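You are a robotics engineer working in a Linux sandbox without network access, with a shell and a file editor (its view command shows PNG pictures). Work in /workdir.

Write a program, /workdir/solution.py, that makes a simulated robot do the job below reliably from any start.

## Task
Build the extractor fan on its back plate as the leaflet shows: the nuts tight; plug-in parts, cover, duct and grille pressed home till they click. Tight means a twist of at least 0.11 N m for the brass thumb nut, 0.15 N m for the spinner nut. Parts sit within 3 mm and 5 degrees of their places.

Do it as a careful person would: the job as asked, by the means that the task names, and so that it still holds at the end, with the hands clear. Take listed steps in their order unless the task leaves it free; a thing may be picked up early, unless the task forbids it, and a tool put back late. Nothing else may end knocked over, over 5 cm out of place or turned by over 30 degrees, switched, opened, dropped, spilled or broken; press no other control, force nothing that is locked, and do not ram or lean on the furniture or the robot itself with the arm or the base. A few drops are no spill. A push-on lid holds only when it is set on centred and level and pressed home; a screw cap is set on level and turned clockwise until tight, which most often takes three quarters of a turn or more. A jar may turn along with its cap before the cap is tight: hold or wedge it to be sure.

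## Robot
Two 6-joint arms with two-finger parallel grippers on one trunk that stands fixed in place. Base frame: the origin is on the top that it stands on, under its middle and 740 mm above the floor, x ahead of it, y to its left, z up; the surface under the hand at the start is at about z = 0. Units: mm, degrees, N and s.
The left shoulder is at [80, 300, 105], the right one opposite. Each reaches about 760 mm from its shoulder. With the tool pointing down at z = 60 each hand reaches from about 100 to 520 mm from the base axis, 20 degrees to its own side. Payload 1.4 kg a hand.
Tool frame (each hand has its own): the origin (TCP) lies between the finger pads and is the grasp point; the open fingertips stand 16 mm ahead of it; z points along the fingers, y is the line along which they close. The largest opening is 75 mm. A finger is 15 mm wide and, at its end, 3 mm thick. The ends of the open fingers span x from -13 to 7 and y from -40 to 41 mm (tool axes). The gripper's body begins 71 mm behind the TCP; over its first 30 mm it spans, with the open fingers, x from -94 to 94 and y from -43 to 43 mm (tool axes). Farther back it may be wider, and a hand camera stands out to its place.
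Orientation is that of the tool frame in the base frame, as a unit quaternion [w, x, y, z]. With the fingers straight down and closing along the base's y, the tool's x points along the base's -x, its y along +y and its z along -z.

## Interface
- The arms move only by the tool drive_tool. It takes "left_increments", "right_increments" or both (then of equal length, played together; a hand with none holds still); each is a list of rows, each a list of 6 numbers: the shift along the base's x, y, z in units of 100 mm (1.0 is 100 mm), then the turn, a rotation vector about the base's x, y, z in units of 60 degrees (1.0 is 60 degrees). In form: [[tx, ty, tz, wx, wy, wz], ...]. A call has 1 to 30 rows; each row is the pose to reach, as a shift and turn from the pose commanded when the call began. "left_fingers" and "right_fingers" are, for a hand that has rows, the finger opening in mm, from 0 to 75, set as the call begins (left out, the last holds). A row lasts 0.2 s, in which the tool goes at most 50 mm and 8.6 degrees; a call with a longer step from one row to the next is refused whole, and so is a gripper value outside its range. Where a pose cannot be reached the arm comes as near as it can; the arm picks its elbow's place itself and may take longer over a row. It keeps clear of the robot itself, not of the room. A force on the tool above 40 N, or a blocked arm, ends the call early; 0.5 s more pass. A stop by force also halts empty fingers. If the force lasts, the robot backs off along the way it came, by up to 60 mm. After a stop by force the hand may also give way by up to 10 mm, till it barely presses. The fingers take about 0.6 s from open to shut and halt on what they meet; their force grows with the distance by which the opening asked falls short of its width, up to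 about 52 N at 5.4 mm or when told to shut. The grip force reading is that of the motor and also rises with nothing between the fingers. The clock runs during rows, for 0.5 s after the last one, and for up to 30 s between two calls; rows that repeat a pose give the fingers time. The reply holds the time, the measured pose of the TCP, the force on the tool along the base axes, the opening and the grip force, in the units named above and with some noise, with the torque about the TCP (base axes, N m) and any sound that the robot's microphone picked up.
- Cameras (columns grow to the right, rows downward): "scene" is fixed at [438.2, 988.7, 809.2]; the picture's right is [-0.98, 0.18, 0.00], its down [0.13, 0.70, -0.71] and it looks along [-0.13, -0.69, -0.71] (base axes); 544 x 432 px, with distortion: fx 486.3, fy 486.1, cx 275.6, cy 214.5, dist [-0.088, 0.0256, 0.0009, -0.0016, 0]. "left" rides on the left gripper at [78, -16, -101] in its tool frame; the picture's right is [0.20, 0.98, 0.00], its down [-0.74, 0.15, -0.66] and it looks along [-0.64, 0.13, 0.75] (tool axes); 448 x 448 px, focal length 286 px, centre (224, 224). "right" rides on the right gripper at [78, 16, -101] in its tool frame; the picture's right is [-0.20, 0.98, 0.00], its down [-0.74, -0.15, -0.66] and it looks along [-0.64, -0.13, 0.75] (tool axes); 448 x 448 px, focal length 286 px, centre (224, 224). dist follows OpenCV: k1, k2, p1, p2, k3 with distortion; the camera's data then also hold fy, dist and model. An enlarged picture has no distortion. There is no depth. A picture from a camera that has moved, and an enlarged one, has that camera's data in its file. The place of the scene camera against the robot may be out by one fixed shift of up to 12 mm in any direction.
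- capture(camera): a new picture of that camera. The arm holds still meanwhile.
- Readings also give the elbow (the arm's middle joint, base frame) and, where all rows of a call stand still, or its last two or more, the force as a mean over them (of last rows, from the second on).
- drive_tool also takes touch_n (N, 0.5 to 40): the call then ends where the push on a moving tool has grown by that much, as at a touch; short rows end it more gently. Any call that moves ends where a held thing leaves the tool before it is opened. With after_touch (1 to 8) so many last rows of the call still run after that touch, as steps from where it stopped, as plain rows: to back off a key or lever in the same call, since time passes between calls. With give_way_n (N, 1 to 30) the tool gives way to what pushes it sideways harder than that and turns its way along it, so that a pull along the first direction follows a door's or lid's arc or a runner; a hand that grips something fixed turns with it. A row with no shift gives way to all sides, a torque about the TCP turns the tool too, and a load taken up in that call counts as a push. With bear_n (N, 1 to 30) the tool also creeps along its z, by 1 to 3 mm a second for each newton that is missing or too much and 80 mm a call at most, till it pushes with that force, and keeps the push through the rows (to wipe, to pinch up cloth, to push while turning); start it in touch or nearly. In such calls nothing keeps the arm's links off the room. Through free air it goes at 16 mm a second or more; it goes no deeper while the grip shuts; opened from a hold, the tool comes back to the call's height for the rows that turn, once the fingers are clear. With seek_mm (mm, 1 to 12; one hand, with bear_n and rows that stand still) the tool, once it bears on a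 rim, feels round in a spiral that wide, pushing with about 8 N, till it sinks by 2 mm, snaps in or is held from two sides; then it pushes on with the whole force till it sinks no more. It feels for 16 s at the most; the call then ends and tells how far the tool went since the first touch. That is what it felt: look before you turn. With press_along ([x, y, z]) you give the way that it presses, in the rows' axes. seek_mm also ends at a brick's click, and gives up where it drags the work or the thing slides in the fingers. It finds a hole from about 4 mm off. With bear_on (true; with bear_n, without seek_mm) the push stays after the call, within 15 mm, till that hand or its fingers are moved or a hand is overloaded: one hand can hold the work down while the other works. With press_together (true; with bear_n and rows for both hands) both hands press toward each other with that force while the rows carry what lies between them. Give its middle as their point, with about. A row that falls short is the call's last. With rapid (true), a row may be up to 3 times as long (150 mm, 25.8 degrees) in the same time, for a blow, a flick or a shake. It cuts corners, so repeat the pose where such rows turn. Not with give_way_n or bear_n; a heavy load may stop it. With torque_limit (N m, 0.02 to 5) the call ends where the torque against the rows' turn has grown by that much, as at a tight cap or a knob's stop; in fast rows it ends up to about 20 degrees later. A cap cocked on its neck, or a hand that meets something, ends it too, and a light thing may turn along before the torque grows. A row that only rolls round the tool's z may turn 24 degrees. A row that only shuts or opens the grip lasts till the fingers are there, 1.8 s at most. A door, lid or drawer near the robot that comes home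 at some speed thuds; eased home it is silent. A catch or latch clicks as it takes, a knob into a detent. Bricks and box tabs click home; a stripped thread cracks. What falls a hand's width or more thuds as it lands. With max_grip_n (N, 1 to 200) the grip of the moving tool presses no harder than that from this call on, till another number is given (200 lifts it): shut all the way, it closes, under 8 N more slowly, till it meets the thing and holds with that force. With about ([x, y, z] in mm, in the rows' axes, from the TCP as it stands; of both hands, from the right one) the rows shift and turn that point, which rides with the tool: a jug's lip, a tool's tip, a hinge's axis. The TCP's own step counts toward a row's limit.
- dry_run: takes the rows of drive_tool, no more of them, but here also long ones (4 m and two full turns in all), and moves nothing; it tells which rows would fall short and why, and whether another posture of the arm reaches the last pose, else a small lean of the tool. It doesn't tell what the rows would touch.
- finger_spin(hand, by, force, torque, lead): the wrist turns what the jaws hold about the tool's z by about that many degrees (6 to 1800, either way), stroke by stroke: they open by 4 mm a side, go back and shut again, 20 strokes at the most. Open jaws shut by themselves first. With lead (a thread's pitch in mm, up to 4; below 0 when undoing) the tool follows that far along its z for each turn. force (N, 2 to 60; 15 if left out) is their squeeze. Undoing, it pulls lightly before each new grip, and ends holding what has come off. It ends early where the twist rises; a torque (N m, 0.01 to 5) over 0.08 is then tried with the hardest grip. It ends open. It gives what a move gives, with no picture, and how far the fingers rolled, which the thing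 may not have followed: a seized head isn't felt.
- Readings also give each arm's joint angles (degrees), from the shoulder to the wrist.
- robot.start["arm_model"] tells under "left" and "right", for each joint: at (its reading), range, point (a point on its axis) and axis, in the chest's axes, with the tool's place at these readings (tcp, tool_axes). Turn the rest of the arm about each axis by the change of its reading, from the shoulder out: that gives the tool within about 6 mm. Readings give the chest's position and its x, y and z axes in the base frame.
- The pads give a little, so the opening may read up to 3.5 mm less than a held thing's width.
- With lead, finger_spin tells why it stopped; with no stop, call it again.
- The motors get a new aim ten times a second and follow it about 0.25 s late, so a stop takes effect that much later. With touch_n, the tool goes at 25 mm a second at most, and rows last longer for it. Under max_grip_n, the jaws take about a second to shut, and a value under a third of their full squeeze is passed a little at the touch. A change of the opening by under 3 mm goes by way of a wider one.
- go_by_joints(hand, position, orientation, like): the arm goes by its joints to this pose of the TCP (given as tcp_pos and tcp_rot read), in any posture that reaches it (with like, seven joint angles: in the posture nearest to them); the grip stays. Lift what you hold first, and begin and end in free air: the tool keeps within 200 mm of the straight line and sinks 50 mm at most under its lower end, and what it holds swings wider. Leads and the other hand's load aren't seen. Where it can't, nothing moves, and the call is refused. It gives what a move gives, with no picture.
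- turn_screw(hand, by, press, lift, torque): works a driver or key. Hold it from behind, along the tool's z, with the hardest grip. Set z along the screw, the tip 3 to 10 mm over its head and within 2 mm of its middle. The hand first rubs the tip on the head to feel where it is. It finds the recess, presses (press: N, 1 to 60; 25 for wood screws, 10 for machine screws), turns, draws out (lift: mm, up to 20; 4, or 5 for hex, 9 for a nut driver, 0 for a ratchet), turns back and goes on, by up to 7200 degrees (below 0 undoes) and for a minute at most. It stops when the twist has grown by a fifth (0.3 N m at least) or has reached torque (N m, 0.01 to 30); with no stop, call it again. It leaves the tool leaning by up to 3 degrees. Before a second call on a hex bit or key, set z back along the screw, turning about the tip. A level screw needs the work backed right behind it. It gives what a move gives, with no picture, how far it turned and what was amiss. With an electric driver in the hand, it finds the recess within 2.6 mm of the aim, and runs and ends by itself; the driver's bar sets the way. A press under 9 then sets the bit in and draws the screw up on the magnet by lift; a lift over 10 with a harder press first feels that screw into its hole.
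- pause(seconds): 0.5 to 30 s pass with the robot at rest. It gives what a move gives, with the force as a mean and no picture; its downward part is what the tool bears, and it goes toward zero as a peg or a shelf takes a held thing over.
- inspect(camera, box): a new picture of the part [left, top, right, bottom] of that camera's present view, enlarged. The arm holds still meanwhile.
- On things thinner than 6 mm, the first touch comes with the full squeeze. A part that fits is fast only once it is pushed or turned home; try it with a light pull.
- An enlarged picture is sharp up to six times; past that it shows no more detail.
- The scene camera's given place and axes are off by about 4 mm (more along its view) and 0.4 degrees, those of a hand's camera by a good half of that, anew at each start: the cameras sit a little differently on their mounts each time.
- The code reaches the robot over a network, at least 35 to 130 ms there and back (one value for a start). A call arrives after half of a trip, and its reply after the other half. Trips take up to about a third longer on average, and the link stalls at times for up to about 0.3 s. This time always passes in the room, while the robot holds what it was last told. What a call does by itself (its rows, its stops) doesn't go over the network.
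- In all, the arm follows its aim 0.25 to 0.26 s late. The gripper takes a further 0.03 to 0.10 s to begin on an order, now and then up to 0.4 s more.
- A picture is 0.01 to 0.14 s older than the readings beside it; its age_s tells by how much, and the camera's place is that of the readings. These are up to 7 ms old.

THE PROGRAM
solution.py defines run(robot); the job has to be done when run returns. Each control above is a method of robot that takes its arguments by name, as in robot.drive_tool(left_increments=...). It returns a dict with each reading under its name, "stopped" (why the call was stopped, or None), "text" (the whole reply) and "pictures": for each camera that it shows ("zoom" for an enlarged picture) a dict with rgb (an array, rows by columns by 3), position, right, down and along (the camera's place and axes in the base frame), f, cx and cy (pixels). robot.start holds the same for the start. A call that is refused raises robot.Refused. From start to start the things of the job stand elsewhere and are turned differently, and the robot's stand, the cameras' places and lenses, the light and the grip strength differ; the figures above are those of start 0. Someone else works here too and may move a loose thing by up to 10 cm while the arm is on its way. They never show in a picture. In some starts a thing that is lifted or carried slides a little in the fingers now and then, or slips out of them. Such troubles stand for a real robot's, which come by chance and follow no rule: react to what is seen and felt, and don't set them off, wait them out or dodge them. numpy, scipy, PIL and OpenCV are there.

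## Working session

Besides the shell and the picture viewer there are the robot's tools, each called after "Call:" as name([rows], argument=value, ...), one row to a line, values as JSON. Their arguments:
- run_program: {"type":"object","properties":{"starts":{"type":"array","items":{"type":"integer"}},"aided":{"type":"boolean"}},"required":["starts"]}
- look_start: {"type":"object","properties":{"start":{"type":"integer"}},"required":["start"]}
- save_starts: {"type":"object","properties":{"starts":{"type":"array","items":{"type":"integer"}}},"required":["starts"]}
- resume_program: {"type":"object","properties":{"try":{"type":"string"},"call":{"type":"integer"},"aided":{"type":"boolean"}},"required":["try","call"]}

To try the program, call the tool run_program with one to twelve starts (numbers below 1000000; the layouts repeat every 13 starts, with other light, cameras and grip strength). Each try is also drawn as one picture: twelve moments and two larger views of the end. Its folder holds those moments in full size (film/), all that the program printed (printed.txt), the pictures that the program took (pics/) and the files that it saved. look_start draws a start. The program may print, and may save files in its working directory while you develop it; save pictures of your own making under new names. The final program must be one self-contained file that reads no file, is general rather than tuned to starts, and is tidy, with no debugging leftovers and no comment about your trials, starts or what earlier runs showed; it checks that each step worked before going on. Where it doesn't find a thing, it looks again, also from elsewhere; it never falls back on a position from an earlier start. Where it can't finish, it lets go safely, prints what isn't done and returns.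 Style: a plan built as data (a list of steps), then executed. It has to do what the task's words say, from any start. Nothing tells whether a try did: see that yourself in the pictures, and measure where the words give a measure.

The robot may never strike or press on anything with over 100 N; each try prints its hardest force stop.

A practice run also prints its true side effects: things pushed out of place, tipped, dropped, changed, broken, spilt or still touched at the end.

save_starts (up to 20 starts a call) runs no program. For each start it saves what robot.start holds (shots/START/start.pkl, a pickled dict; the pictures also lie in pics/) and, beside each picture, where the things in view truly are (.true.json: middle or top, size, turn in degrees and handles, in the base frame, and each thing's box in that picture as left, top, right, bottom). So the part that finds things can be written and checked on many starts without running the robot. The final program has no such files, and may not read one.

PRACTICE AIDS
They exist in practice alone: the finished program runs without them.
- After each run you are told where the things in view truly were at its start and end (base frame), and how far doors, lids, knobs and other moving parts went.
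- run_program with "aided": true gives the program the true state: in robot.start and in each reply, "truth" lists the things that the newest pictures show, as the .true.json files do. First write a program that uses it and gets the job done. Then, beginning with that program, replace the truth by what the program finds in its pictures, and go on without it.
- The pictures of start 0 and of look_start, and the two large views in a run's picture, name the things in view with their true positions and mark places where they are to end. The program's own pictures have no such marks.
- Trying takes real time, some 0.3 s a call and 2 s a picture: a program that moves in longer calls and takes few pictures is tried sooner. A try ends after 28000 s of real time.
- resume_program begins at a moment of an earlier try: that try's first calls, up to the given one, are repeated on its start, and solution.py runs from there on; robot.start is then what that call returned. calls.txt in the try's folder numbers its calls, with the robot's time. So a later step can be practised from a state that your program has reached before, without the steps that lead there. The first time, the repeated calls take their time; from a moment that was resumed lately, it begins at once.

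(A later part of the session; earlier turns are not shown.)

```bash
cd /workdir; cat src/j_survey.py src/k_handling.py
```

```text
# ---------------------------------------------------------------------------------------------- finding things

LEAFLET_FACE = np.array([(x, -96.5 + 151.5 * s, 265 * s) for x in range(-205, 206, 10) for s in np.linspace(0.01, 0.99, 30)])
LIKELY, SURE = 0.3, 0.5


@dataclass(eq=False)
class Look:
    """A wide picture of the table, with the posture of the robot as it was taken."""
    arm: Arm
    q: np.ndarray
    opening: float
    balls: np.ndarray
    view: View = None

    @property
    def camera(self):
        return self.arm.chain.camera(self.q)

    @property
    def hand(self):
        return Body(hand_model(round(self.opening)), self.arm.chain.tool(self.q), unsure=True)

    def hidden(self, bodies, rays):
        """For rays from the camera, whether the robot or one of the bodies is in the way."""
        eye = self.camera[:3, 3]
        to_balls = self.balls[:, :3] - eye
        along = rays @ to_balls.T
        return ((cast([self.hand] + bodies, eye, rays)[2] >= 0)
                | ((along > 0) & (norm(to_balls) ** 2 - along ** 2 < (self.balls[:, 3] + 8) ** 2)).any(1))

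    def sees(self, point, bodies):
        """Whether a point is in plain sight."""
        local = carry(inverse(self.camera), point)
        return norm(local[:2]) < 0.72 * local[2] and not self.hidden(bodies, unit(point - self.camera[:3, 3])[None])[0]

    def shows(self, bodies):
        """How well each cell of the table is shown."""
        shown = clearness(self.camera)
        near = np.flatnonzero(shown)
        shown[near] *= np.where(self.hidden(bodies, unit(CELLS[near] - self.camera[:3, 3])), 0.1, 1)
        return shown

    def unexplained(self, bodies):
        """A mask of the pixels that show neither the robot nor one of the bodies."""
        grid = np.mgrid[1.5:WIDE_SIZE:4, 1.5:WIDE_SIZE:4].T
        hidden = self.hidden(bodies, self.view.rays(grid.reshape(-1, 2)) @ self.camera[:3, :3].T).reshape(grid.shape[:2])
        return cv2.dilate(np.kron(hidden, np.ones((4, 4))), np.ones((7, 7))) == 0

    def evidence(self, hues, unexplained):
        """A picture that is 1 where one of some hues shows, -1 where the bare table shows, and 0 elsewhere."""
        masks = self.view.hues
        return (sum(masks[hue] for hue in hues) - masks["table"].astype(int)).astype(np.float32) * unexplained

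    def bare(self, body, unexplained):
        """The share of a body in whose place the picture shows the bare table."""
        local = carry(inverse(self.camera) @ body.T, body.model.cloud)
        pixels = self.view.project(local)
        pixels = pixels[self.view.holds(pixels) & (local[:, 2] > 20)].round().astype(int)
        size = 2 * int(5 * self.view.f / norm(local.mean(0))) + 3
        table = cv2.erode(self.view.hues["table"].astype(np.uint8), np.ones((size, size))) & unexplained
        return table[pixels[:, 1], pixels[:, 0]].sum() / len(local)

    def overlap(self, body, evidence, reach):
        """Slides a body's shape over the evidence by up to reach pixels. Gives the best agreement, and the body there."""
        view, camera = self.view, self.camera
        local = carry(inverse(camera) @ body.T, body.model.corners)
        pixels = view.project(local).clip(-40, WIDE_SIZE + 40)
        step = max(1.0, np.ptp(pixels, axis=0).max() / 40)
        pad, size = int(reach / step), (np.ptp(pixels, axis=0) / step).astype(int) + 10
        grid = pixels.min(0) + step * (np.mgrid[-pad:size[0] + pad, -pad:size[1] + pad].T - 4)
        own = grid[pad:pad + size[1], pad:pad + size[0]]
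        inside = cast([body], camera[:3, 3], view.rays(own.reshape(-1, 2)) @ camera[:3, :3].T)[2].reshape(size[::-1]) >= 0
        if local[:, 2].min() < 20 or not inside.any():
            return 0.0, body
        near, far = (cv2.dilate(inside.astype(np.float32), np.ones((n, n))) for n in (3, 7))
        shape = inside / inside.sum() - (far - near) / max((far - near).sum(), 1)
        scores = cv2.matchTemplate((view.sample(grid, evidence) * view.holds(grid)).astype(np.float32),
                                   shape.astype(np.float32), cv2.TM_CCORR)
        _, score, _, best = cv2.minMaxLoc(scores)
        at = view.project(carry(inverse(camera), body.middle)) + step * (np.array(best) - pad)
        return score / 2, body.moved(pose(view.spot(camera, at, body.middle[2]) - body.middle))

    def trial(self, kind, rest, seed, evidence, reach, others):
        """The part that best explains the evidence around a pixel, lying in some way."""
        at = self.view.spot(self.camera, seed, carry(rest, kind.model.middle)[2])
        period = kind.period if rest[2, 2] > 0.5 else 360
        yaws = np.linspace(0, period, max(6, int(period * kind.model.reach / 700)) if period else 1, endpoint=False)
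        bodies = [Body(kind.model, standing(*at[:2], yaw) @ rest) for yaw in yaws]
        score, body = max((self.overlap(body, evidence, reach) for body in bodies), key=lambda option: option[0])
        if score < 0.3:
            return None
        body = self.overlap(body, evidence, 6)[1]
        result = fit([self.view], self.camera, [body], [self.hand] + others, pose(body.middle), [6, 6, 1, 0.2, 0.2, 12], [5, 3, 2, 1])
        T = result.move @ body.T @ inverse(rest)
        score = self.overlap(body.moved(result.move), evidence, 0)[0]
        nearness = min(1, 1.1 - norm(at - self.camera[:3, 3]) / 2500)
        return Part(kind, standing(*T[:2, 3], yaw_of(T)) @ rest, score * result.match * nearness)

    def parts(self, kinds, others, unexplained):
        """Parts of some kinds that may be in this picture besides the other bodies."""
        camera = self.camera
        for kind in kinds:
            evidence = self.evidence(kind.hues, unexplained)
            for patch in patches(cv2.morphologyEx((evidence > 0).astype(np.uint8), cv2.MORPH_OPEN, np.ones((2, 2))), 25):
                spots = self.view.spot(camera, patch, kind.model.middle[2])
                near = (norm(spots - camera[:3, 3]) < 620) & (abs(spots - CELLS.mean(0)) < np.ptp(CELLS, axis=0) / 2 + 40).all(1)
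                if near.sum() < 25:
                    continue
                width = self.view.f * kind.bulk / np.median(carry(inverse(camera), spots[near])[:, 2])
                if not 0.3 < near.sum() / width ** 2 < (5 if kind.bulk < 40 else 20):
                    continue
                reach = max(width / 2, 10)
                tiles = np.unique((patch[near] - patch[near].min(0)) // int(3.5 * reach), axis=0, return_inverse=True)[1].ravel()
                for tile in np.flatnonzero(np.bincount(tiles) > 0.25 * width ** 2):
                    part = self.trial(kind, np.eye(4), patch[near][tiles == tile].mean(0), evidence, reach, others)
                    if part:
                        yield part

    def leaflets(self):
        """Poses of the leaflet that the straight borders of the bare table suggest."""
        view, camera = self.view, self.camera
        table = cv2.morphologyEx(view.hues["table"].astype(np.uint8), cv2.MORPH_OPEN, np.ones((5, 5)))
        for contour in cv2.findContours(table, cv2.RETR_LIST, cv2.CHAIN_APPROX_NONE)[0]:
            corners = cv2.approxPolyDP(contour, 2.5, True)[:, 0]
            for ends in zip(corners, np.roll(corners, -1, 0)):
                a, b = sorted(view.spot(camera, np.array(ends), 0), key=lambda p: -np.arctan2(*(p - camera[:3, 3])[1::-1]))
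                if norm(ends[0] - ends[1]) > 35 and 50 < norm(b - a) < 470 and view.holds(np.mean(ends, 0), 5):
                    for corner, x in ((a, -210), (b, 210)):
                        yield standing(*corner[:2], np.degrees(np.arctan2(*(b - a)[1::-1]))) @ standing(-x, 96.5)

    def printed(self, others, leaflets):
        """For each pose of the leaflet, how much of its face shows print rather than a plain surface or the table."""
        blue = tone(self.view.smooth[..., 2])
        busy = cv2.blur(abs(blue - cv2.blur(blue, (7, 7))), (15, 15)) > 0.03
        evidence = np.where(self.view.hues["table"], -2, np.where(busy, 1, -0.5)) * self.unexplained(others)
        local = np.array([carry(inverse(self.camera) @ T, LEAFLET_FACE) for T in leaflets])
        pixels = self.view.project(local)
        return (self.view.sample(pixels, evidence.astype(np.float32)) * self.view.holds(pixels) * (local[..., 2] > 20)).mean(1)


def gaze(chain, target, yaw, pitch, lean, distance):
    """Joint angles at which the camera sees a target from a distance, in the part of its picture above the fingers."""
    out = target - chain.base
    R = turn(Z * np.degrees(np.arctan2(out[1], out[0]))) @ turn(-Y * pitch) @ turn(X * lean) @ turn(Z * yaw) @ DOWN
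    return chain.solve(pose(target - R @ carry(chain.mount, distance * unit(np.array([0, -0.45, 1.0]))), R), 4.0)


@lru_cache(None)
def lookouts(name):
    """Postures from which an arm can look over the table, and how well each one shows each cell."""
    chain, postures, shown = Chain(name, FLAW_MEAN), [], []
    for azimuth, r, z, tilt, yaw in product(range(-75, 91, 15), (200, 270, 350, 430), (160, 240), (0, 15, 30, 45), (-100, -50, 0, 50, 100)):
        azimuth *= -chain.side
        q = chain.solve(pose(chain.base + r * heading(azimuth) + z * Z, turn(Z * azimuth) @ turn(-Y * tilt) @ turn(Z * yaw) @ DOWN), 5.0)
        if q is not None:
            postures.append(q)
            shown.append(clearness(chain.camera(q)))
    return np.array(postures), np.array(shown)


def clearness(camera):
    """How well a hand's camera shows each cell of the table: near, from above, and clear of the fingers."""
    local = carry(inverse(camera), CELLS)
    u, v = (local[:, :2] / np.maximum(local[:, 2:], 1)).T
    steep = (camera[2, 3] - CELLS[:, 2]) / norm(local)
    return ((abs(u) < 0.7) & (v > -0.7) & (v < 0.75 * abs(u) - 0.1) & (v < 0.35)) * np.clip(
        np.minimum((640 - norm(local)) / 340, (steep - 0.35) / 0.3), 0, 1)


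class Surveyor(Bench):
    """Finds the things on the table, and the flaws of the arms."""

    def __init__(self, robot):
        super().__init__(robot)
        self.looks = []

    def outlook(self, arm, q, opening):
        other = self.other(arm)
        return Look(arm, q, opening, np.vstack([arm_balls(other.chain, other.q), arm_balls(arm.chain, q)[10:]]))

    def look(self, arm):
        look = replace(self.outlook(arm, arm.q, arm.opening), view=arm.picture())
        self.looks.append(look)
        self.unseen *= 1 - 0.85 * look.shows(self.scenery())
        return look

    def interest(self):
        """How much each cell is worth a look: where a part may be, and most where one has been seen badly."""
        reach = np.min([norm(CELLS - arm.chain.base) for arm in self.arms], 0)
        chance = np.clip((780 - reach) / 100, 0, 1)
        if self.plate is not None:
            chance *= 0.1 + around(self.plate[:3, 3], 300)
        taken = self.scenery(but=[part for part in self.loose if part.merit < SURE])
        chance *= np.min([body.model.distance(carry(inverse(body.T), CELLS - 6 * Z)) for body in taken], 0) > 8
        return self.unseen * (chance + sum(150 * (1 - part.merit) ** 4 * around(part.T[:3, 3], 25) for part in self.loose))

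    def look_around(self, interest, arms):
        """Looks from the free posture that shows most of the cells of interest and has not been used lately."""
        options = []
        for arm in arms:
            postures, shown = lookouts(arm.name)
            ease = 1 / (1 + abs(postures - arm.q).max(1) / 300)
            for look in self.looks:
                ease *= (look.arm is not arm) | (abs(postures - look.q).max(1) > 20)
            space = self.space(arm)
            for k in islice((k for k in np.argsort(-ease * (shown @ interest)) if space.free(postures[k], 30, 100)), 25):
                options.append((ease[k] * self.outlook(arm, postures[k], 10).shows(self.scenery()) @ interest, arm, postures[k]))
        for _, arm, q in sorted(options, key=lambda option: -option[0]):
            if self.way(arm, q):
                self.travel(arm, q, None if arm.held else 10)
                return self.look(arm)
        raise Trouble("there is no place to look from")

    def lacking(self, kind):
        """How many parts of a kind are neither fitted, nor held, nor seen well."""
        sure = [part for part in self.loose if part.merit >= SURE] + self.fitted + [arm.held for arm in self.arms if arm.held]
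        return kind.count - sum(part.kind is kind for part in sure)

    def notice(self, look):
        """Brings the list of loose parts up to date with a look."""
        others = self.fixtures() + self.assembly(True) + [arm.held.body(arm.tool, True) for arm in self.arms if arm.held]
        unexplained = look.unexplained(others)
        for part in self.loose:
            bare = look.bare(part.body(), unexplained)
            if part.merit >= SURE > part.merit * (1 - bare) ** 2:
                self.unseen = np.maximum(self.unseen, 3 * around(part.T[:3, 3], 70))
            part.merit *= (1 - bare) ** 2
        kinds = [kind for kind in KINDS.values() if sum(part.kind is kind for part in self.fitted) < kind.count]
        self.sift(list(look.parts(kinds, others, unexplained)), look)

    def sift(self, found, look):
        """Keeps those of the known and the newly found parts that no better one clashes with."""
        old, self.loose, eye = self.loose, [], look.camera[:3, 3]
        for part in sorted(old + found, key=lambda part: -part.merit):
            body, better = part.body(), [other.body() for other in self.loose]
            if part.merit < LIKELY or distance_to(better, carry(body.T, body.model.cloud)) < 0:
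                continue
            if part in old or part.merit > 0.7 or cast(better, eye, unit(body.middle - eye)[None])[2][0] < 0:
                self.loose.append(part)

    def measure_loose(self, arm, part, span):
        """Fits a loose part to a close picture, beginning from several turns of it. Gives its pose and the fit."""
        model, camera = part.kind.model, arm.camera
        view = self.close_view(arm, carry(part.T, np.vstack([model.corners + span * d for d in (X, -X, Y, -Y)])))
        others = [self.hand(arm)] + self.scenery(but=[part], unsure=True)
        best, period = (part.T, Fit(np.eye(4), 0, 0, np.ones(6))), part.kind.period
        for yaw in period * np.array([0, 1, -1, 2, -2, 3][:6 if period else 1]) / 6:
            body = Body(model, part.T @ standing(0, 0, yaw))
            body = body.moved(slid_across(view, camera, body, others, body.middle, span))
            result = fit([view], camera, [body], others, pose(body.middle), [5, 5, 3, 0.3, 0.3, 6], [3, 2, 1.2, 0.8])
            if result.match > best[1].match + 0.02:
                best = result.move @ body.T, result
        return best

    def look_closer(self, look):
        """Takes enlarged pictures of the doubtful parts that the newest look shows."""
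        for part in self.loose:
            if part.merit < SURE and self.lacking(part.kind) > 0 and look.sees(part.body().middle, self.scenery(but=[part])):
< truncated lines 262-315 >
...ted + 5):
            taken = [s.q for s in self.gauge.sightings if s.arm is arm]
            if len(taken) >= wanted or not options:
                break
            novelty = [min(norm((q - old) * (1, 1, 1, 1, 1.5, 0.5)) for old in taken or [arm.q]) for q in options]
            q = options.pop(np.argmax(novelty))
            if self.way(arm, q):
                self.travel(arm, q)
                self.sight_plate(self.look(arm))

    def draw_in(self):
        """Lifts the hands from where they start, and parks them."""
        for arm in self.arms:
            arm.anchor()
            arm.follow([self.space(arm).raised(arm.q, 140, 300), PARKED], fingers=10)

    def known_table(self):
        """The part of the table that lies between the things on it."""
        points = [body.T[:3, 3] for body in self.scenery(but=[part for part in self.loose if part.merit < SURE])]
        points += list(carry(self.plate, PLATE.solids[0].corners))
        return Hull([(x, y, z) for x, y, _ in points for z in (-100, 0)], TABLE, step=99)

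    def survey(self):
        """Finds the plate, the leaflet and the parts, keeping out of the room that has not been seen yet."""
        for _ in range(25):
            if self.plate is None:
                self.sight_plate(self.look_around(self.interest() * (0.2 + around(400 * X, 200)), self.arms))
        if self.plate is None:
            raise Stuck("the back plate is not to be seen")
        for arm in self.arms:
            self.park(self.other(arm))
            self.calibrate(arm, 3)
        for _ in range(8):
            self.find_leaflet()
            if self.leaflet is not None:
                break
            self.look_around(self.interest() * (CELLS[:, 0] > 450), self.arms)
        self.unknown = [LOW_AIR]
        for arm, views in ((self.right, 5), (self.left, 6)):
            self.park(self.other(arm))
            self.calibrate(arm, views)
        self.find_leaflet()
        for look in self.looks:
            self.notice(look)
        self.unseen = np.prod([1 - 0.85 * look.shows(self.scenery()) for look in self.looks], 0)
        self.looks = deque(self.looks, 12)
        self.search(lambda: any(self.lacking(kind) > 0 for kind in KINDS.values()), 20)
        self.unknown, self.table = [], self.known_table()


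# ---------------------------------------------------------------------------------------------- handling

# Ways in which a part may have slid or swung between the fingers.
SLIPS = np.array([[x, 0, z, 0, swing, 0.0] for x, z, swing in
                  ((0, 0, 0), (0, 5, 0), (0, -4, 0), (5, 0, 0), (-5, 0, 0), (0, 0, 8), (0, 0, -8), (0, 10, 0), (0, 15, 0))])
PINCH = np.array([0, 0, TIP - 4])
POOR = 0.35  # A model that matches a picture less well than this is not where the thing is.


def by_cost(options, *costs):
    """Yields options of finite cost, the cheapest first. Their costs add up, and are reckoned only as they are needed."""
    queue = [(0.0, k, 0) for k in range(len(options))]
    while queue:
        total, k, stage = heappop(queue)
        if stage == len(costs):
            yield options[k]
        elif (total := total + costs[stage](options[k])) < np.inf:
            heappush(queue, (total, k, stage + 1))


def posture_cost(chain, q):
    """Grows as joints come near their limits, and as the hand comes near the foot of an arm."""
    hand = carry(chain.tool(q), [(-22, 0, -76), (-66, 0, -95)])
    feet = np.c_[np.full(2, 60), 300 * np.sign(hand[:, 1]), np.minimum(hand[:, 2], 92)]
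    return np.maximum(0, 10 - room_of(q)).sum() + abs(q[5]) / 25 + 2 * max(0, 145 - norm(hand - feet).min())


def way_cost(space, poses, least):
    """The cost of passing through some poses of the tool; infinite if one is out of reach or has too little room."""
    joints = [space.arm.chain.solve(T, 3.0) for T in poses]
    if any(q is None for q in joints):
        return np.inf
    clear = np.inf
    for q in joints:
        clear = min(clear, space.measure(q)[0])
        if clear < least:
            return np.inf
    return max(posture_cost(space.arm.chain, q) for q in joints) + 40 / (clear + 1)


class Handler(Surveyor):
    """Picks parts up and puts them down."""

    def __init__(self, robot):
        super().__init__(robot)
        self.failed_grips = []

    def grip_cost(self, arm, part, grip, but=(), least=3.0):
        """The cost of a grip where the part stands: room, the camera's sight of the part, and failures with its like."""
        poses = [grip.on(part.T, grip.back * share) for share in (0, 0.5, 1)]
        space = self.space(arm, grip.opening, [part, *but], False)
        cost = way_cost(space, poses, least)
        if cost == np.inf:
            return cost
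        eye = carry(poses[-1], arm.chain.mount[:3, 3])
        sights = carry(part.T, part.kind.model.cloud[::5]) - eye
        hidden = (cast(space.bodies, eye, unit(sights))[0] < norm(sights) - 2).mean()
        alike = sum(hand is arm and norm(gap(T, poses[0])) < 25 for hand, T in self.failed_grips)
        return cost + 120 * hidden ** 2 + 20 * alike

    def choose_grip(self, arm, part, onward=lambda grip: 0.0, but=()):
        """The best grip on a loose part, or None; onward tells the cost of what is to follow with a grip."""
        def own_cost(grip):
            return grip.cost if arm.chain.solve(grip.on(part.T), 3.0) is not None and grip.fits else np.inf

        grips = by_cost(grips_of(part.kind), own_cost, onward, lambda grip: self.grip_cost(arm, part, grip, but))
        refusals = 0
        for grip in grips:
            before, at = (arm.chain.solve(grip.on(part.T, back)) for back in (grip.back, 0))
            space = replace(self.space(arm, grip.opening, [part, *but]), load=Body(part.kind.model, inverse(grip.T)))
            away = space.route(before, PARKED)
            if away and arm.allows([*np.linspace(arm.q, PARKED, 12), *away[::-1], before, at]):
                return grip
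            refusals += 1 if away else 8
            if refusals > 30:
                break
        return None

    def choose_hand(self, part, but=()):
        """The arm that grips a part best, and its grip."""
        options = [(arm, self.choose_grip(arm, part, but=but)) for arm in self.arms]
        return min((option for option in options if option[1]), key=lambda option: option[1].cost, default=(None, None))

    def fit_held(self, arm, view, others, prior, spans, slip=SLIPS[0]):
        """Fits the held part to a picture, as if it had slipped so. Gives its pose in the tool's frame, and the match."""
        tool = arm.tool
        result = fit([view], arm.camera, [arm.held.body(tool)], [self.hand(arm)] + others, tool @ pose(PINCH), prior, spans, slip)
        return inverse(tool) @ result.move @ tool @ arm.held.T, result.match

    def watch_held(self, arm, view, others):
        """Follows the held part if it has crept, slid or swung between the fingers. Gives how well it matches the picture."""
        self.check_hold(arm)
        held = arm.held
        match = self.fit_held(arm, view, others, [0.01] * 6, [0.8])[1]
        for share, gain, prior, spans, slips in ((0.7, 0.1, [0.2, 0.2, 0.2, 0.2, 0.5, 0.2], [1.5, 1, 0.6], SLIPS[:1]),
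                                                 (0.6, 0.25, [1, 0.5, 3, 0.5, 5, 0.5], [4, 2.5, 1.5, 1, 0.6], SLIPS)):
            if match < share * held.merit:
                T, better = max((self.fit_held(arm, view, others, prior, spans, slip) for slip in slips), key=lambda fit: fit[1])
                if better > match + gain:
                    held.T, match = T, better
        return match

    def held_view(self, arm):
        corners = arm.held.kind.model.corners
        return self.close_view(arm, carry(arm.tool @ arm.held.T, np.vstack([corners - 5, corners + 5])))

    def doubt(self, part, spread):
        """Takes note that a loose part may be anywhere within about so many mm."""
        part.merit, self.unseen = LIKELY, np.maximum(self.unseen, 3 * around(part.T[:3, 3], spread))

    def reach_for(self, arm, part, grip):
        """Brings the open hand before a loose part and measures it from there. Gives its pose."""
        name, planned = part.kind.name, grip.on(part.T)
        self.travel(arm, arm.chain.solve(grip.on(part.T, grip.back), 1.0), grip.opening)
        T, result = self.measure_loose(arm, part, 14)
        there = result.match > SURE
        if there:
            part.T, part.merit = standing(*T[:2, 3], yaw_of(T if part.kind.period else part.T)), 1.0
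        elif result.count > 20:
            self.doubt(part, 70)
        self.notice(self.look(arm))
        if not there or part not in self.loose:
            self.failed_grips.append((arm, planned))
            raise Trouble(f"the {name} is not where it was")
        part.merit = 0.7
        if norm(gap(planned, grip.on(part.T))) > 20 or self.grip_cost(arm, part, grip, least=0.5) == np.inf:
            raise Trouble(f"the {name} needs another grip")
        return shifted(part.T, Z * T[2, 3])

    def pick(self, arm, part, grip):
        """Grips a loose part and lifts it clear; one that cannot be made out in the fingers is set back."""
        T = self.reach_for(arm, part, grip)
        self.slide(arm, shifted(grip.on(T), Z * 3))
        shoulder = arm.trim(grip.on(T), PINCH, 0.6, lean=0.7, turn_within=1.0, above=2.0)
        if norm((carry(arm.tool, PINCH) - carry(grip.on(T), PINCH))[:2]) > 4:
            self.failed_grips.append((arm, grip.on(part.T)))
            raise Trouble(f"the fingers do not get to the {part.kind.name}")
        arm.lower(shoulder)
        arm.grip(grip.width + 3, 2)
        arm.grip(0, 4, max_grip_n=200)
        arm.hold, arm.taken_from, taken_at = grip, part.T, arm.tool
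        if max(1.2, grip.width - 5) < arm.opening < grip.width + 3:
            arm.held = Part(part.kind, inverse(taken_at) @ T @ grip.askew, 0.8)
            arm.held.T[1, 3] = inverse(grip.T)[1, 3]
            self.loose.remove(part)
            self.slide(arm, backed(taken_at, grip.back))
            view, others = self.held_view(arm), self.scenery(unsure=True)
            arm.held.T = self.fit_held(arm, view, others, [3, 1.5, 2, 0.7, 1.5, 1.5], [4, 2.5, 2, 1.5, 1, 1, 0.6, 0.6])[0]
            arm.held.merit = self.watch_held(arm, view, others)
            if arm.held.merit > POOR:
                return
            self.slide(arm, taken_at, 6.0)
            self.loose.append(part)
        self.failed_grips.append((arm, grip.on(part.T)))
        self.doubt(part, 50)
        self.let_go(arm, grip.opening)
        raise Trouble(f"the fingers have no good hold on the {part.kind.name}")

    def let_go(self, arm, opening):
        """Opens the fingers and draws them back."""
        arm.relax()
        arm.held = None
        arm.grip(max(arm.opening, arm.hold.width) + 1, 3)
        arm.grip(opening, 2)
        self.slide(arm, backed(arm.tool, arm.hold.back))

    def free_spots(self, arm, kind):
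        """Places for a part on the table, those first that are roomy and handy for this arm and the left one."""
        radius, height = kind.model.high[1:]
        things, merits, spots = self.scenery(), {}, []
        for x, y in product(range(100, 601, 20), range(-300, 561, 20)):
            points = np.array([[x, y, 4.0], [x, y, 20.0]])
            awkward = sum(weight * max(0, abs(norm(points[0] - hand.chain.base) - 320) - 70)
                          for hand, weight in ((self.left, 0.4), (arm, 0.2)))
            if awkward < 100 and self.table.distance(points[0] - 50 * Z) < -20:
                room = distance_to(things, points, radius, 70 + height / 3)
                if room > 15 + height / 4:
                    merits[x, y] = room - awkward - abs(y - 100) / 30
        for x, y in sorted(merits, key=merits.get, reverse=True):
            if all(norm(spot - (x, y)) > 35 for spot in spots):
                spots.append(np.array([x, y]))
        return spots

    def landing(self, arm, T):
        """The tool's poses before and as it stands the held part at T."""
        return [backed(T @ inverse(arm.held.T), back) for back in (arm.hold.back, 0)]

    def choose_spot(self, arm, suits):
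        """The held part as it would stand on the best free spot where it suits, or else on any."""
        space = replace(self.space(arm, arm.hold.opening, loaded=False), floor=-np.inf)
        spots = self.free_spots(arm, arm.held.kind)[:60] + [arm.taken_from[:2, 3]]
        for test, least in ((suits, 8.0), (lambda part: True, 3.0)):
            for spot in spots:
                places = [standing(*spot, yaw_of(arm.taken_from) + yaw) for yaw in range(0, 360, 15)]
                for T in islice(by_cost(places, lambda T: way_cost(space, self.landing(arm, T), least)), 4):
                    part, (before, at) = Part(arm.held.kind, T, 0.7), map(arm.chain.solve, self.landing(arm, T))
                    if test(part) and self.way(arm, before, beyond=[at]):
                        return part
        raise Trouble(f"there is no free spot for the {arm.held.kind.name}")

    def put_down(self, arm, suits=lambda part: True):
        """Stands the held part on a free spot where it suits."""
        held, grip = arm.held, arm.hold
        part = self.choose_spot(arm, suits)
        self.travel(arm, arm.chain.solve(self.landing(arm, part.T)[0]))
        self.watch_held(arm, self.held_view(arm), self.scenery(unsure=True))
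        self.notice(self.look(arm))
        goal = self.landing(arm, part.T)[1]
        if way_cost(replace(self.space(arm, grip.opening), floor=-np.inf), [goal], 1.0) == np.inf:
            raise Trouble(f"the spot for the {held.kind.name} will not do")
        self.slide(arm, shifted(goal, Z * 3))
        arm.lower(arm.trim(shifted(goal, -2 * Z), held.T[:3, 3], 3.0, lean=1.0, turn_within=3.0, above=5.0))
        self.check_hold(arm)
        rest = arm.tool @ held.T
        part.T = standing(*rest[:2, 3], yaw_of(rest))
        self.loose.append(part)
        self.let_go(arm, grip.opening)

    def bring_near(self, part, suits, patience=2):
        """Moves a loose part to a free spot where it suits; parts that are in the way of the hand go first."""
        self.park(self.left)
        arm, grip = self.choose_hand(part)
        if grip is None and patience:
            arm, grip = self.choose_hand(part, but=self.loose)
            for other in [other for other in self.loose if grip and other is not part]:
                if self.grip_cost(arm, part, grip, [rest for rest in self.loose if rest is not other]) == np.inf:
                    self.bring_near(other, lambda moved: norm(moved.T[:2, 3] - part.T[:2, 3]) > 150, patience - 1)
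            arm, grip = self.choose_hand(part)
        if grip is None:
            self.doubt(part, 70)
            raise Trouble(f"no hand can grip the {part.kind.name}")
        self.park(self.other(arm))
        self.pick(arm, part, grip)
        self.park(arm)
        self.put_down(arm, suits)
        self.park(self.right)
```

```bash
cd /workdir; cat src/c_models.py src/d_vision.py
```

```text
# ---------------------------------------------------------------------------------------------- models

TABLE, WHITE, WOOD, VENT = (58, 82, 68), (170, 168, 158), (135, 95, 55), (98, 98, 96)
RED, YELLOW, BLACK, BLUE = (135, 38, 35), (160, 118, 28), (30, 30, 30), (40, 70, 115)
BRASS, OLIVE, COPPER = (150, 115, 45), (66, 64, 24), (75, 42, 18)
STEEL, IRON, GREY = (92, 92, 90), (58, 58, 56), (115, 115, 112)

# The plate's frame lies on the table under the middle of the duct ring, with x toward the sockets.
DECK = 18.0
STUD_ANGLES = (90.0, 210.0, 330.0)
STUDS = 44 * heading(np.array(STUD_ANGLES))
STUD_TOP, RING_TOP, SOCKET_TOP, SOCKET_X = DECK + 25, DECK + 6, DECK + 6.3, 96.0


def plate_model():
    solids = [block((-92, 142), (-88, 88), (0, 12), WOOD, bevel=2, step=5),
              block((-73, 123), (-73, 73), (12, DECK), WHITE, bevel=2, step=5),
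              Round(58.9, DECK, RING_TOP - 0.3, WHITE, bore=55.1, bevel=0.4),
              Round(12.3, DECK, SOCKET_TOP - 0.3, YELLOW, at=(SOCKET_X, 40), bore=9.45, bevel=0.3, step=2)]
    for k, half in zip(range(-2, 3), (16.0, 44.35, 53.0, 44.35, 16.0)):
        solids.append(block((-half, half), 21.04 * k + np.array([-9.3, 9.3]), (DECK - 1, DECK + 0.1), VENT,
                            side=VENT, step=3))
    solids += [Round(3, DECK, STUD_TOP, STEEL, at=stud[:2], bevel=1.5) for stud in STUDS]
    for sign in (-1, 1):
        for y, a, b, colour in ((0, 14.5, 8.5, RED), (-40, 10.5, 9.5, BLACK)):
            for xs, ys in (((sign * a, sign * (a + 2.75)), (-b - 2.75, b + 2.75)),
                           ((-a, a), (sign * b, sign * (b + 2.75)))):
                solids.append(block(xs, ys, (DECK, SOCKET_TOP), colour, standing(SOCKET_X, y), bevel=0.5, step=2))
        solids.append(block((SOCKET_X - 18.5, SOCKET_X + 18.5), (sign * 56.5, sign * 59.5), (DECK, DECK + 4.6), WHITE,
                            bevel=0.5))
        solids += [block((x - 10, x + 10), (sign * 69, sign * 85.2), (12, DECK + 1.8), STEEL, bevel=0.8) for x in (-58, 55)]
    return Model(solids)


def motor_model():
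    solids = [Round(21, 0, 15.3, STEEL, (60, 66, 60), bevel=0.5), Round(21.2, 15.3, 24.5, COPPER, COPPER),
              Round(21, 24.5, 30.8, IRON, (80, 80, 76), bevel=1.8), Round(8.8, 30.8, 35, IRON, IRON, bevel=0.5),
              Round(3.9, 35, 78, IRON, (80, 84, 78), bevel=1.2)]
    for angle, stud in zip(STUD_ANGLES, STUDS):
        solids += [Round(8.9, 8, 11, STEEL, at=stud[:2], bore=3.9, bevel=0.3, step=1),
                   block((15, 39), (-7.1, 7.1), (8, 11), STEEL, standing(0, 0, angle), bevel=0.5)]
    return Model(solids)


def impeller_model():
    blades = [block((15, 53), (-12.8, 12.8), (-0.9, 0.9), BLUE, standing(0, 0, angle, 9.4) @ pose(R=turn(32 * X)),
                    side=BLUE, bevel=0.5) for angle in range(0, 360, 60)]
    return Model([Round(19.3, 0, 30, BLUE, bore=4.1, bevel=1)] + blades)


def grille_model():
    rings = [Round(25 + 8.54 * k, 7.8, 10.3, WHITE, bore=22.1 + 8.54 * k, step=4) for k in range(4)]
    return Model([Round(58.5, 0, 7.8, WHITE, bore=54.65, bevel=0.3), Round(62.5, 7.8, 10.3, WHITE, bore=54.65, bevel=0.3),
                  Round(17.3, 7.8, 24, WHITE, bevel=1)] + rings, veil=[Round(58, 7.8, 10.3, WHITE)])


MODELS = {
    "grommet": Model([Round(8, 0, 10, BLACK, (20, 20, 20), bevel=0.6, step=1)]),
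    "motor": motor_model(),
    "thumb nut": Model([Round(6.2, 0, 7, BRASS, OLIVE, bevel=0.4, step=1),
                        Round(8.45, 7, 22, BRASS, OLIVE, bore=3.2, bevel=0.5, step=1)]),
    "damp sensor": Model([block((-10, 10), (-9, 9), (0, 26), BLACK, bevel=1.3, step=1.3)]),
    "timer": Model([block((-14, 14), (-8, 8), (0, 30), RED, bevel=1, step=1.3)]),
    "capacitor": Model([Round(9, 0, 32, YELLOW, bevel=1.4, step=1), Round(7.45, 31, 32.1, VENT, VENT, step=1)]),
    "cover": Model([block((-22, 22), (-63, 63), (0, 42), WHITE, bevel=2.3)]),
    "impeller": impeller_model(),
    "spinner nut": Model([Round(13, 0, 13, VENT, (86, 88, 86), bevel=0.5, step=1),
                          Round(13, 13, 20, VENT, VENT, top_radius=8, bevel=0.5, step=1)], shine=0.92),
    "duct": Model([Round(62.5, 0, 92, WHITE, bore=59.35, bevel=0.5)]),
    "grille": grille_model(),
}
PLATE = plate_model()
LEAFLET = Model([Hull([(x, y + back, z) for x in (-210, 210) for y, z in ((-96.5, 0), (55, 265)) for back in (0, 4)],
                      WHITE, WHITE, step=6), block((-210, 210), (-94, 96.5), (0, 3), WHITE, step=6)])
MAST = Model([Round(48, 0, 40, GREY), Round(36, 40, 110, BLACK),
              Hull([(x + dx, dy, z) for x, z in ((0, 100), (-110, 480)) for dx in (-26, 26) for dy in (-26, 26)], BLACK)])
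ARM_FOOT = Model([block((-40, 40), (-102, 102), (0, 6), BLACK), Round(44, 6, 70, BLACK), Round(55, 70, 140, BLACK)])

# Sections through a finger, in the tool's frame: z, the x of its back, and its thickness.
FINGER = ((16, -5.5, 2.0), (0, -19.5, 4.8), (-12, -28, 7), (-48, -54, 22))
TIP = FINGER[0][0]


def finger_solids(opening):
    return [Hull([(x, sign * (opening / 2 + y), z) for z, back, thick in pair
                  for x in (back, 7) for y in (0, thick)], BLACK, BLACK, bevel=0.5, step=1.5)
            for pair in zip(FINGER, FINGER[1:]) for sign in (-1, 1)]


@lru_cache(None)
def hand_model(opening):
    wide = opening / 2 + 25
    return Model(finger_solids(opening)
                 + [block((-60, 7), (sign * opening / 2, sign * wide), (-62, -48), BLACK, traced=False) for sign in (-1, 1)]
                 + [block((-94, -5), (-max(wide, 43), max(wide, 43)), (-101, -52), BLACK, traced=False)], fine=4)


# ---------------------------------------------------------------------------------------------- vision

# Hues as the logs of red and of blue over green, less those of the table.
HUES = {"table": (0.0, 0.0), "grey": (0.31, 0.13), "red": (1.2, 0.12), "yellow": (0.5, -0.85), "wood": (0.64, -0.3),
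        "blue": (-0.15, 0.58)}


class View:
    """A picture without distortion, and the pose of its camera as the robot reads it."""

    def __init__(self, picture):
        self.rgb = np.ascontiguousarray(picture["rgb"])
        self.size = np.array(self.rgb.shape[1::-1])
        self.f, self.centre = picture["f"], np.array([picture["cx"], picture["cy"]]) - 0.5
        axes = np.array([picture["right"], picture["down"], picture["along"]], float).T
        self.read = pose(picture["position"], Rotation.from_matrix(axes).as_matrix())
        self.smooth = cv2.GaussianBlur(self.rgb.astype(np.float32), (0, 0), 0.7)

    def project(self, points):
        """Pixels of points in the camera's frame."""
        return points[..., :2] / np.maximum(points[..., 2:], 1.0) * self.f + self.centre

    def rays(self, pixels):
        flat = (np.asarray(pixels, float) - self.centre) / self.f
        return unit(np.concatenate([flat, np.ones_like(flat[..., :1])], -1))

    def holds(self, pixels, margin=0):
        return ((pixels >= margin) & (pixels <= self.size - 1 - margin)).all(-1)

    def sample(self, pixels, image=None):
        at = pixels.astype(np.float32).reshape(len(pixels), -1, 2)
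        image = self.smooth if image is None else image
        values = cv2.remap(image, at[..., 0], at[..., 1], cv2.INTER_LINEAR, borderMode=cv2.BORDER_REPLICATE)
        return values.reshape(pixels.shape[:-1] + image.shape[2:])

    @cached_property
    def hues(self):
        """A mask for each hue, and one for black; the green table shows the colour cast and the light."""
        tones = tone(self.smooth)
        chroma = tones[..., ::2] - tones[..., 1:2]
        green = (chroma[..., 0] < -0.18) & (chroma[..., 1] < 0.05) & (chroma[..., 1] > -0.5) & (tones[..., 1] > 3.7)
        table = np.median(chroma[green], 0) if green.mean() > 0.02 else tone(TABLE)[::2] - tone(TABLE)[1]
        nearest = np.argmin([norm(chroma - table - hue) for hue in HUES.values()], 0)
        bare = (nearest == 0).astype(np.float32) + 1e-4
        light = cv2.blur(tones[..., 1] * bare, (91, 91)) / cv2.blur(bare, (91, 91))
        black = (tones[..., 1] < light - 0.5) & (nearest < 2)
        return {"black": black} | {name: (nearest == k) & ~black for k, name in enumerate(HUES)}

    def spot(self, camera, pixels, z):
        """Where the rays through some pixels meet the level z."""
        rays = self.rays(pixels) @ camera[:3, :3].T
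        return camera[:3, 3] + rays * ((z - camera[2, 3]) / np.minimum(rays[..., 2], -0.01))[..., None]


def patches(mask, least):
    """The pixels of each connected patch of a mask that has at least so many."""
    count, labels, stats, _ = cv2.connectedComponentsWithStats(mask.astype(np.uint8))
    return [np.argwhere(labels == k)[:, ::-1] for k in range(1, count) if stats[k, cv2.CC_STAT_AREA] >= least]


def vivid(difference, shine):
    """A difference of tones without the share of its brightness that shadows and shine may change."""
    return difference - shine * difference.mean(-1, keepdims=True)


@dataclass
class Edges:
    """Edge points that a view should show: their places, directions across them, and contrasts."""
    view: View
    points: np.ndarray
    across: np.ndarray
    contrast: np.ndarray
    weight: np.ndarray
    shine: float

    def pixels(self, camera):
        to_camera = inverse(camera)
        at = self.view.project(carry(to_camera, self.points))
        return at, unit(self.view.project(carry(to_camera, self.points + 0.1 * self.across)) - at)


def edge_points(body, eye):
    """Points on the outline and the creases of a body seen from eye, and the ways across them."""
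    own_eye = carry(inverse(body.T), eye)
    parts = [(k, s.outline(own_eye)) for k, s in enumerate(body.model.solids) if s.traced]
    owner = np.concatenate([np.full(len(e), k) for k, e in parts])
    point, along, one, other = np.concatenate([e for _, e in parts]).transpose(1, 0, 2)
    bevel = np.array([s.bevel for s in body.model.solids])[owner, None]
    sight = unit(point - own_eye)
    faces = ((one * sight).sum(1) < 0).astype(int) + ((other * sight).sum(1) < 0)
    across = unit(np.cross(along, sight))
    across *= np.where((across * (one + other)).sum(1) < 0, -1, 1)[:, None]
    core = point - bevel * (one + other) / (1 + (one * other).sum(1))[:, None]
    point = core + bevel * np.where((faces == 2)[:, None], unit(one + other), across)
    faces[abs((along * sight).sum(1)) > 0.97] = 0
    return carry(body.T, point), across @ body.T[:3, :3].T, faces, owner, bevel[:, 0]


def expected_edges(view, camera, body, others):
    """The edges of a body that are in plain sight from the camera's pose."""
    eye = camera[:3, 3]
    point, across, faces, owner, bevel = edge_points(body, eye)
    local = carry(inverse(camera), point)
    shown = (faces > 0) & (local[:, 2] > 20) & view.holds(view.project(local), 4)
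    point, across, faces, owner, bevel = (a[shown] for a in (point, across, faces, owner, bevel))
    distance = norm(point - eye)
    aside = np.maximum(1.5 * distance / view.f, 0.3) + 0.45 * bevel
    rays = unit(np.concatenate([point + s * aside[:, None] * across for s in (-1, 1)]) - eye)
    depth, tones, which = (a.reshape(2, len(point), *a.shape[1:]) for a in cast([body] + others, eye, rays))
    contrast = np.nan_to_num(vivid(tones[1] - tones[0], body.model.shine))
    slack = 4 * aside + 1
    plain = ((which[0] == owner) & (depth > distance - slack).all(0) & (norm(contrast) > 0.12)
             & ((faces == 1) | (depth[1] < distance + slack)))
    weight = np.minimum(norm(contrast) / 0.4, 1) * np.where(faces == 2, 1 / (1.5 + 2 * bevel), 1)
    return Edges(view, point[plain], across[plain], unit(contrast[plain]), weight[plain], body.model.shine)


def edge_strength(change, contrast):
    """How much a change of tone looks like the contrast that is expected."""
    along = (change * contrast).sum(-1)
    return np.maximum(along, 0) * (along / np.maximum(norm(change), 1e-6)) ** 2


def trace(edges, camera, span):
    """Looks across each edge point, span pixels each way. Gives the pixels found and their clearness."""
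    at, normal = edges.pixels(camera)
    steps = np.arange(-int(span) - 3, int(span) + 4)
    line = at[:, None] + steps[:, None] * normal[:, None]
    sideways = normal[:, None, ::-1] * (1.2, -1.2)
    colours = sum(edges.view.sample(line + k * sideways) for k in (-1, 0, 1)) / 3
    tones = tone(colours)
    strength = edge_strength(vivid(tones[:, 2:] - tones[:, :-2], edges.shine), edges.contrast[:, None])
    peak = (strength[:, 1:-1] >= strength[:, :-2]) & (strength[:, 1:-1] >= strength[:, 2:])
    merit = peak * np.sqrt(strength[:, 1:-1]) * np.exp(-0.7 * (steps[2:-2] / span) ** 2)
    best, row = merit[:, 1:-1].argmax(1) + 2, np.arange(len(at))
    slope = colours[:, 2:] - colours[:, :-2]
    rise = np.maximum((slope * unit(slope[row, best])[:, None]).sum(-1), 0) ** 2
    around = np.arange(-2, 3)
    rise = rise[row[:, None], best[:, None] + around]
    offset = steps[1:-1][best] + rise @ around / np.maximum(rise.sum(1), 1e-12)
    clear = np.clip((strength[row, best] - 0.02) / 0.06, 0, 1) * (merit[row, best - 1] > 0)
    return at + offset[:, None] * normal, normal, clear


def best_shift(edges, camera, span):
    """The shift of the picture, up to span pixels, at which the edges match best, and how well."""
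    at, normal = edges.pixels(camera)
    pick = np.linspace(0, len(at) - 1, min(len(at), 160)).astype(int)
    step = max(1.0, span / 16)
    grid = np.arange(-span, span + 0.1, step)
    shifts = np.stack(np.meshgrid(grid, grid), -1).reshape(-1, 2)
    tones = tone(cv2.GaussianBlur(edges.view.smooth, (0, 0), 0.5 * step))
    spots, reach = at[pick, None] + shifts, (step + 0.5) * normal[pick, None]
    change = vivid(edges.view.sample(spots + reach, tones) - edges.view.sample(spots - reach, tones), edges.shine)
    strength = np.minimum(edge_strength(change, edges.contrast[pick, None]), 0.2) / 0.2
    merit = edges.weight[pick] @ strength / edges.weight[pick].sum() * (1 - 0.1 * (norm(shifts) / span) ** 2)
    return shifts[merit.argmax()], merit.max()


def slid_across(view, camera, body, others, point, span):
    """The move of a body across the line of sight to a point, by up to span mm, at which its edges match best."""
    edges, distance = expected_edges(view, camera, body, others), norm(point - camera[:3, 3])
    if len(edges.points) < 12:
        return np.eye(4)
    pixel = view.project(carry(inverse(camera), point)) + best_shift(edges, camera, span * view.f / distance)[0]
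    return pose(carry(camera, view.rays(pixel) * distance) - point)


@dataclass
class Fit:
    move: np.ndarray
    match: float
    count: int
    spread: np.ndarray


def fit(views, camera, bodies, others, frame, prior, spans, start=np.zeros(6)):
    """Finds the move of some bodies that lays their edges on those in the views.

    The move is sought, from `start` on, as a twist of `frame` whose parts have the standard deviations `prior`;
    spans are the widths of the search (mm), round by round.
    """
    state, prior = start, np.asarray(prior, float)
    result = Fit(np.eye(4), 0.0, 0, prior)
    for span in spans:
        move = frame @ twist(state) @ inverse(frame)
        moved, found = [body.moved(move) for body in bodies], []
        for view, body in product(views, moved):
            edges = expected_edges(view, camera, body, [other for other in moved if other is not body] + others)
            if len(edges.points):
                scale = view.f / np.median(norm(edges.points - camera[:3, 3]))
                reach = np.clip(span * scale, 2.5, 40)
                own = carry(inverse(move @ frame), edges.points)
                found.append((view, own, *trace(edges, camera, reach), edges.weight, reach, max(0.5, 0.12 * scale)))
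        count = sum(len(f[1]) for f in found)
        if count < 12:
            return result
        weight, clear = (np.concatenate([f[k] for f in found]) for k in (5, 4))
        reach, noise = (np.concatenate([np.full(len(f[1]), f[k]) for f in found]) for k in (6, 7))

        def misses(s):
            T = inverse(camera) @ frame @ twist(s)
            return np.concatenate([((view.project(carry(T, own)) - seen) * normal).sum(1)
                                   for view, own, seen, normal, *_ in found])

        for shrink in (1.0, 0.6, 0.35, 0.25):
            miss = misses(state)
            J = np.stack([(misses(state + 0.01 * d) - miss) / 0.01 for d in np.eye(6)], 1)
            width = np.maximum(reach * shrink, 1.5 * noise)
            trust = weight * clear / (1 + (miss / width) ** 2) ** 2 / (4 * noise ** 2)
            H = J.T @ (J * trust[:, None]) + np.diag(prior ** -2)
            state = state - np.linalg.solve(H, J.T @ (trust * miss) + state / prior ** 2)
        match = weight @ (clear * (abs(misses(state)) < 2.5 * noise)) / weight.sum()
        result = Fit(frame @ twist(state) @ inverse(frame), match, count, np.sqrt(np.diag(np.linalg.inv(H))))
    return result
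```

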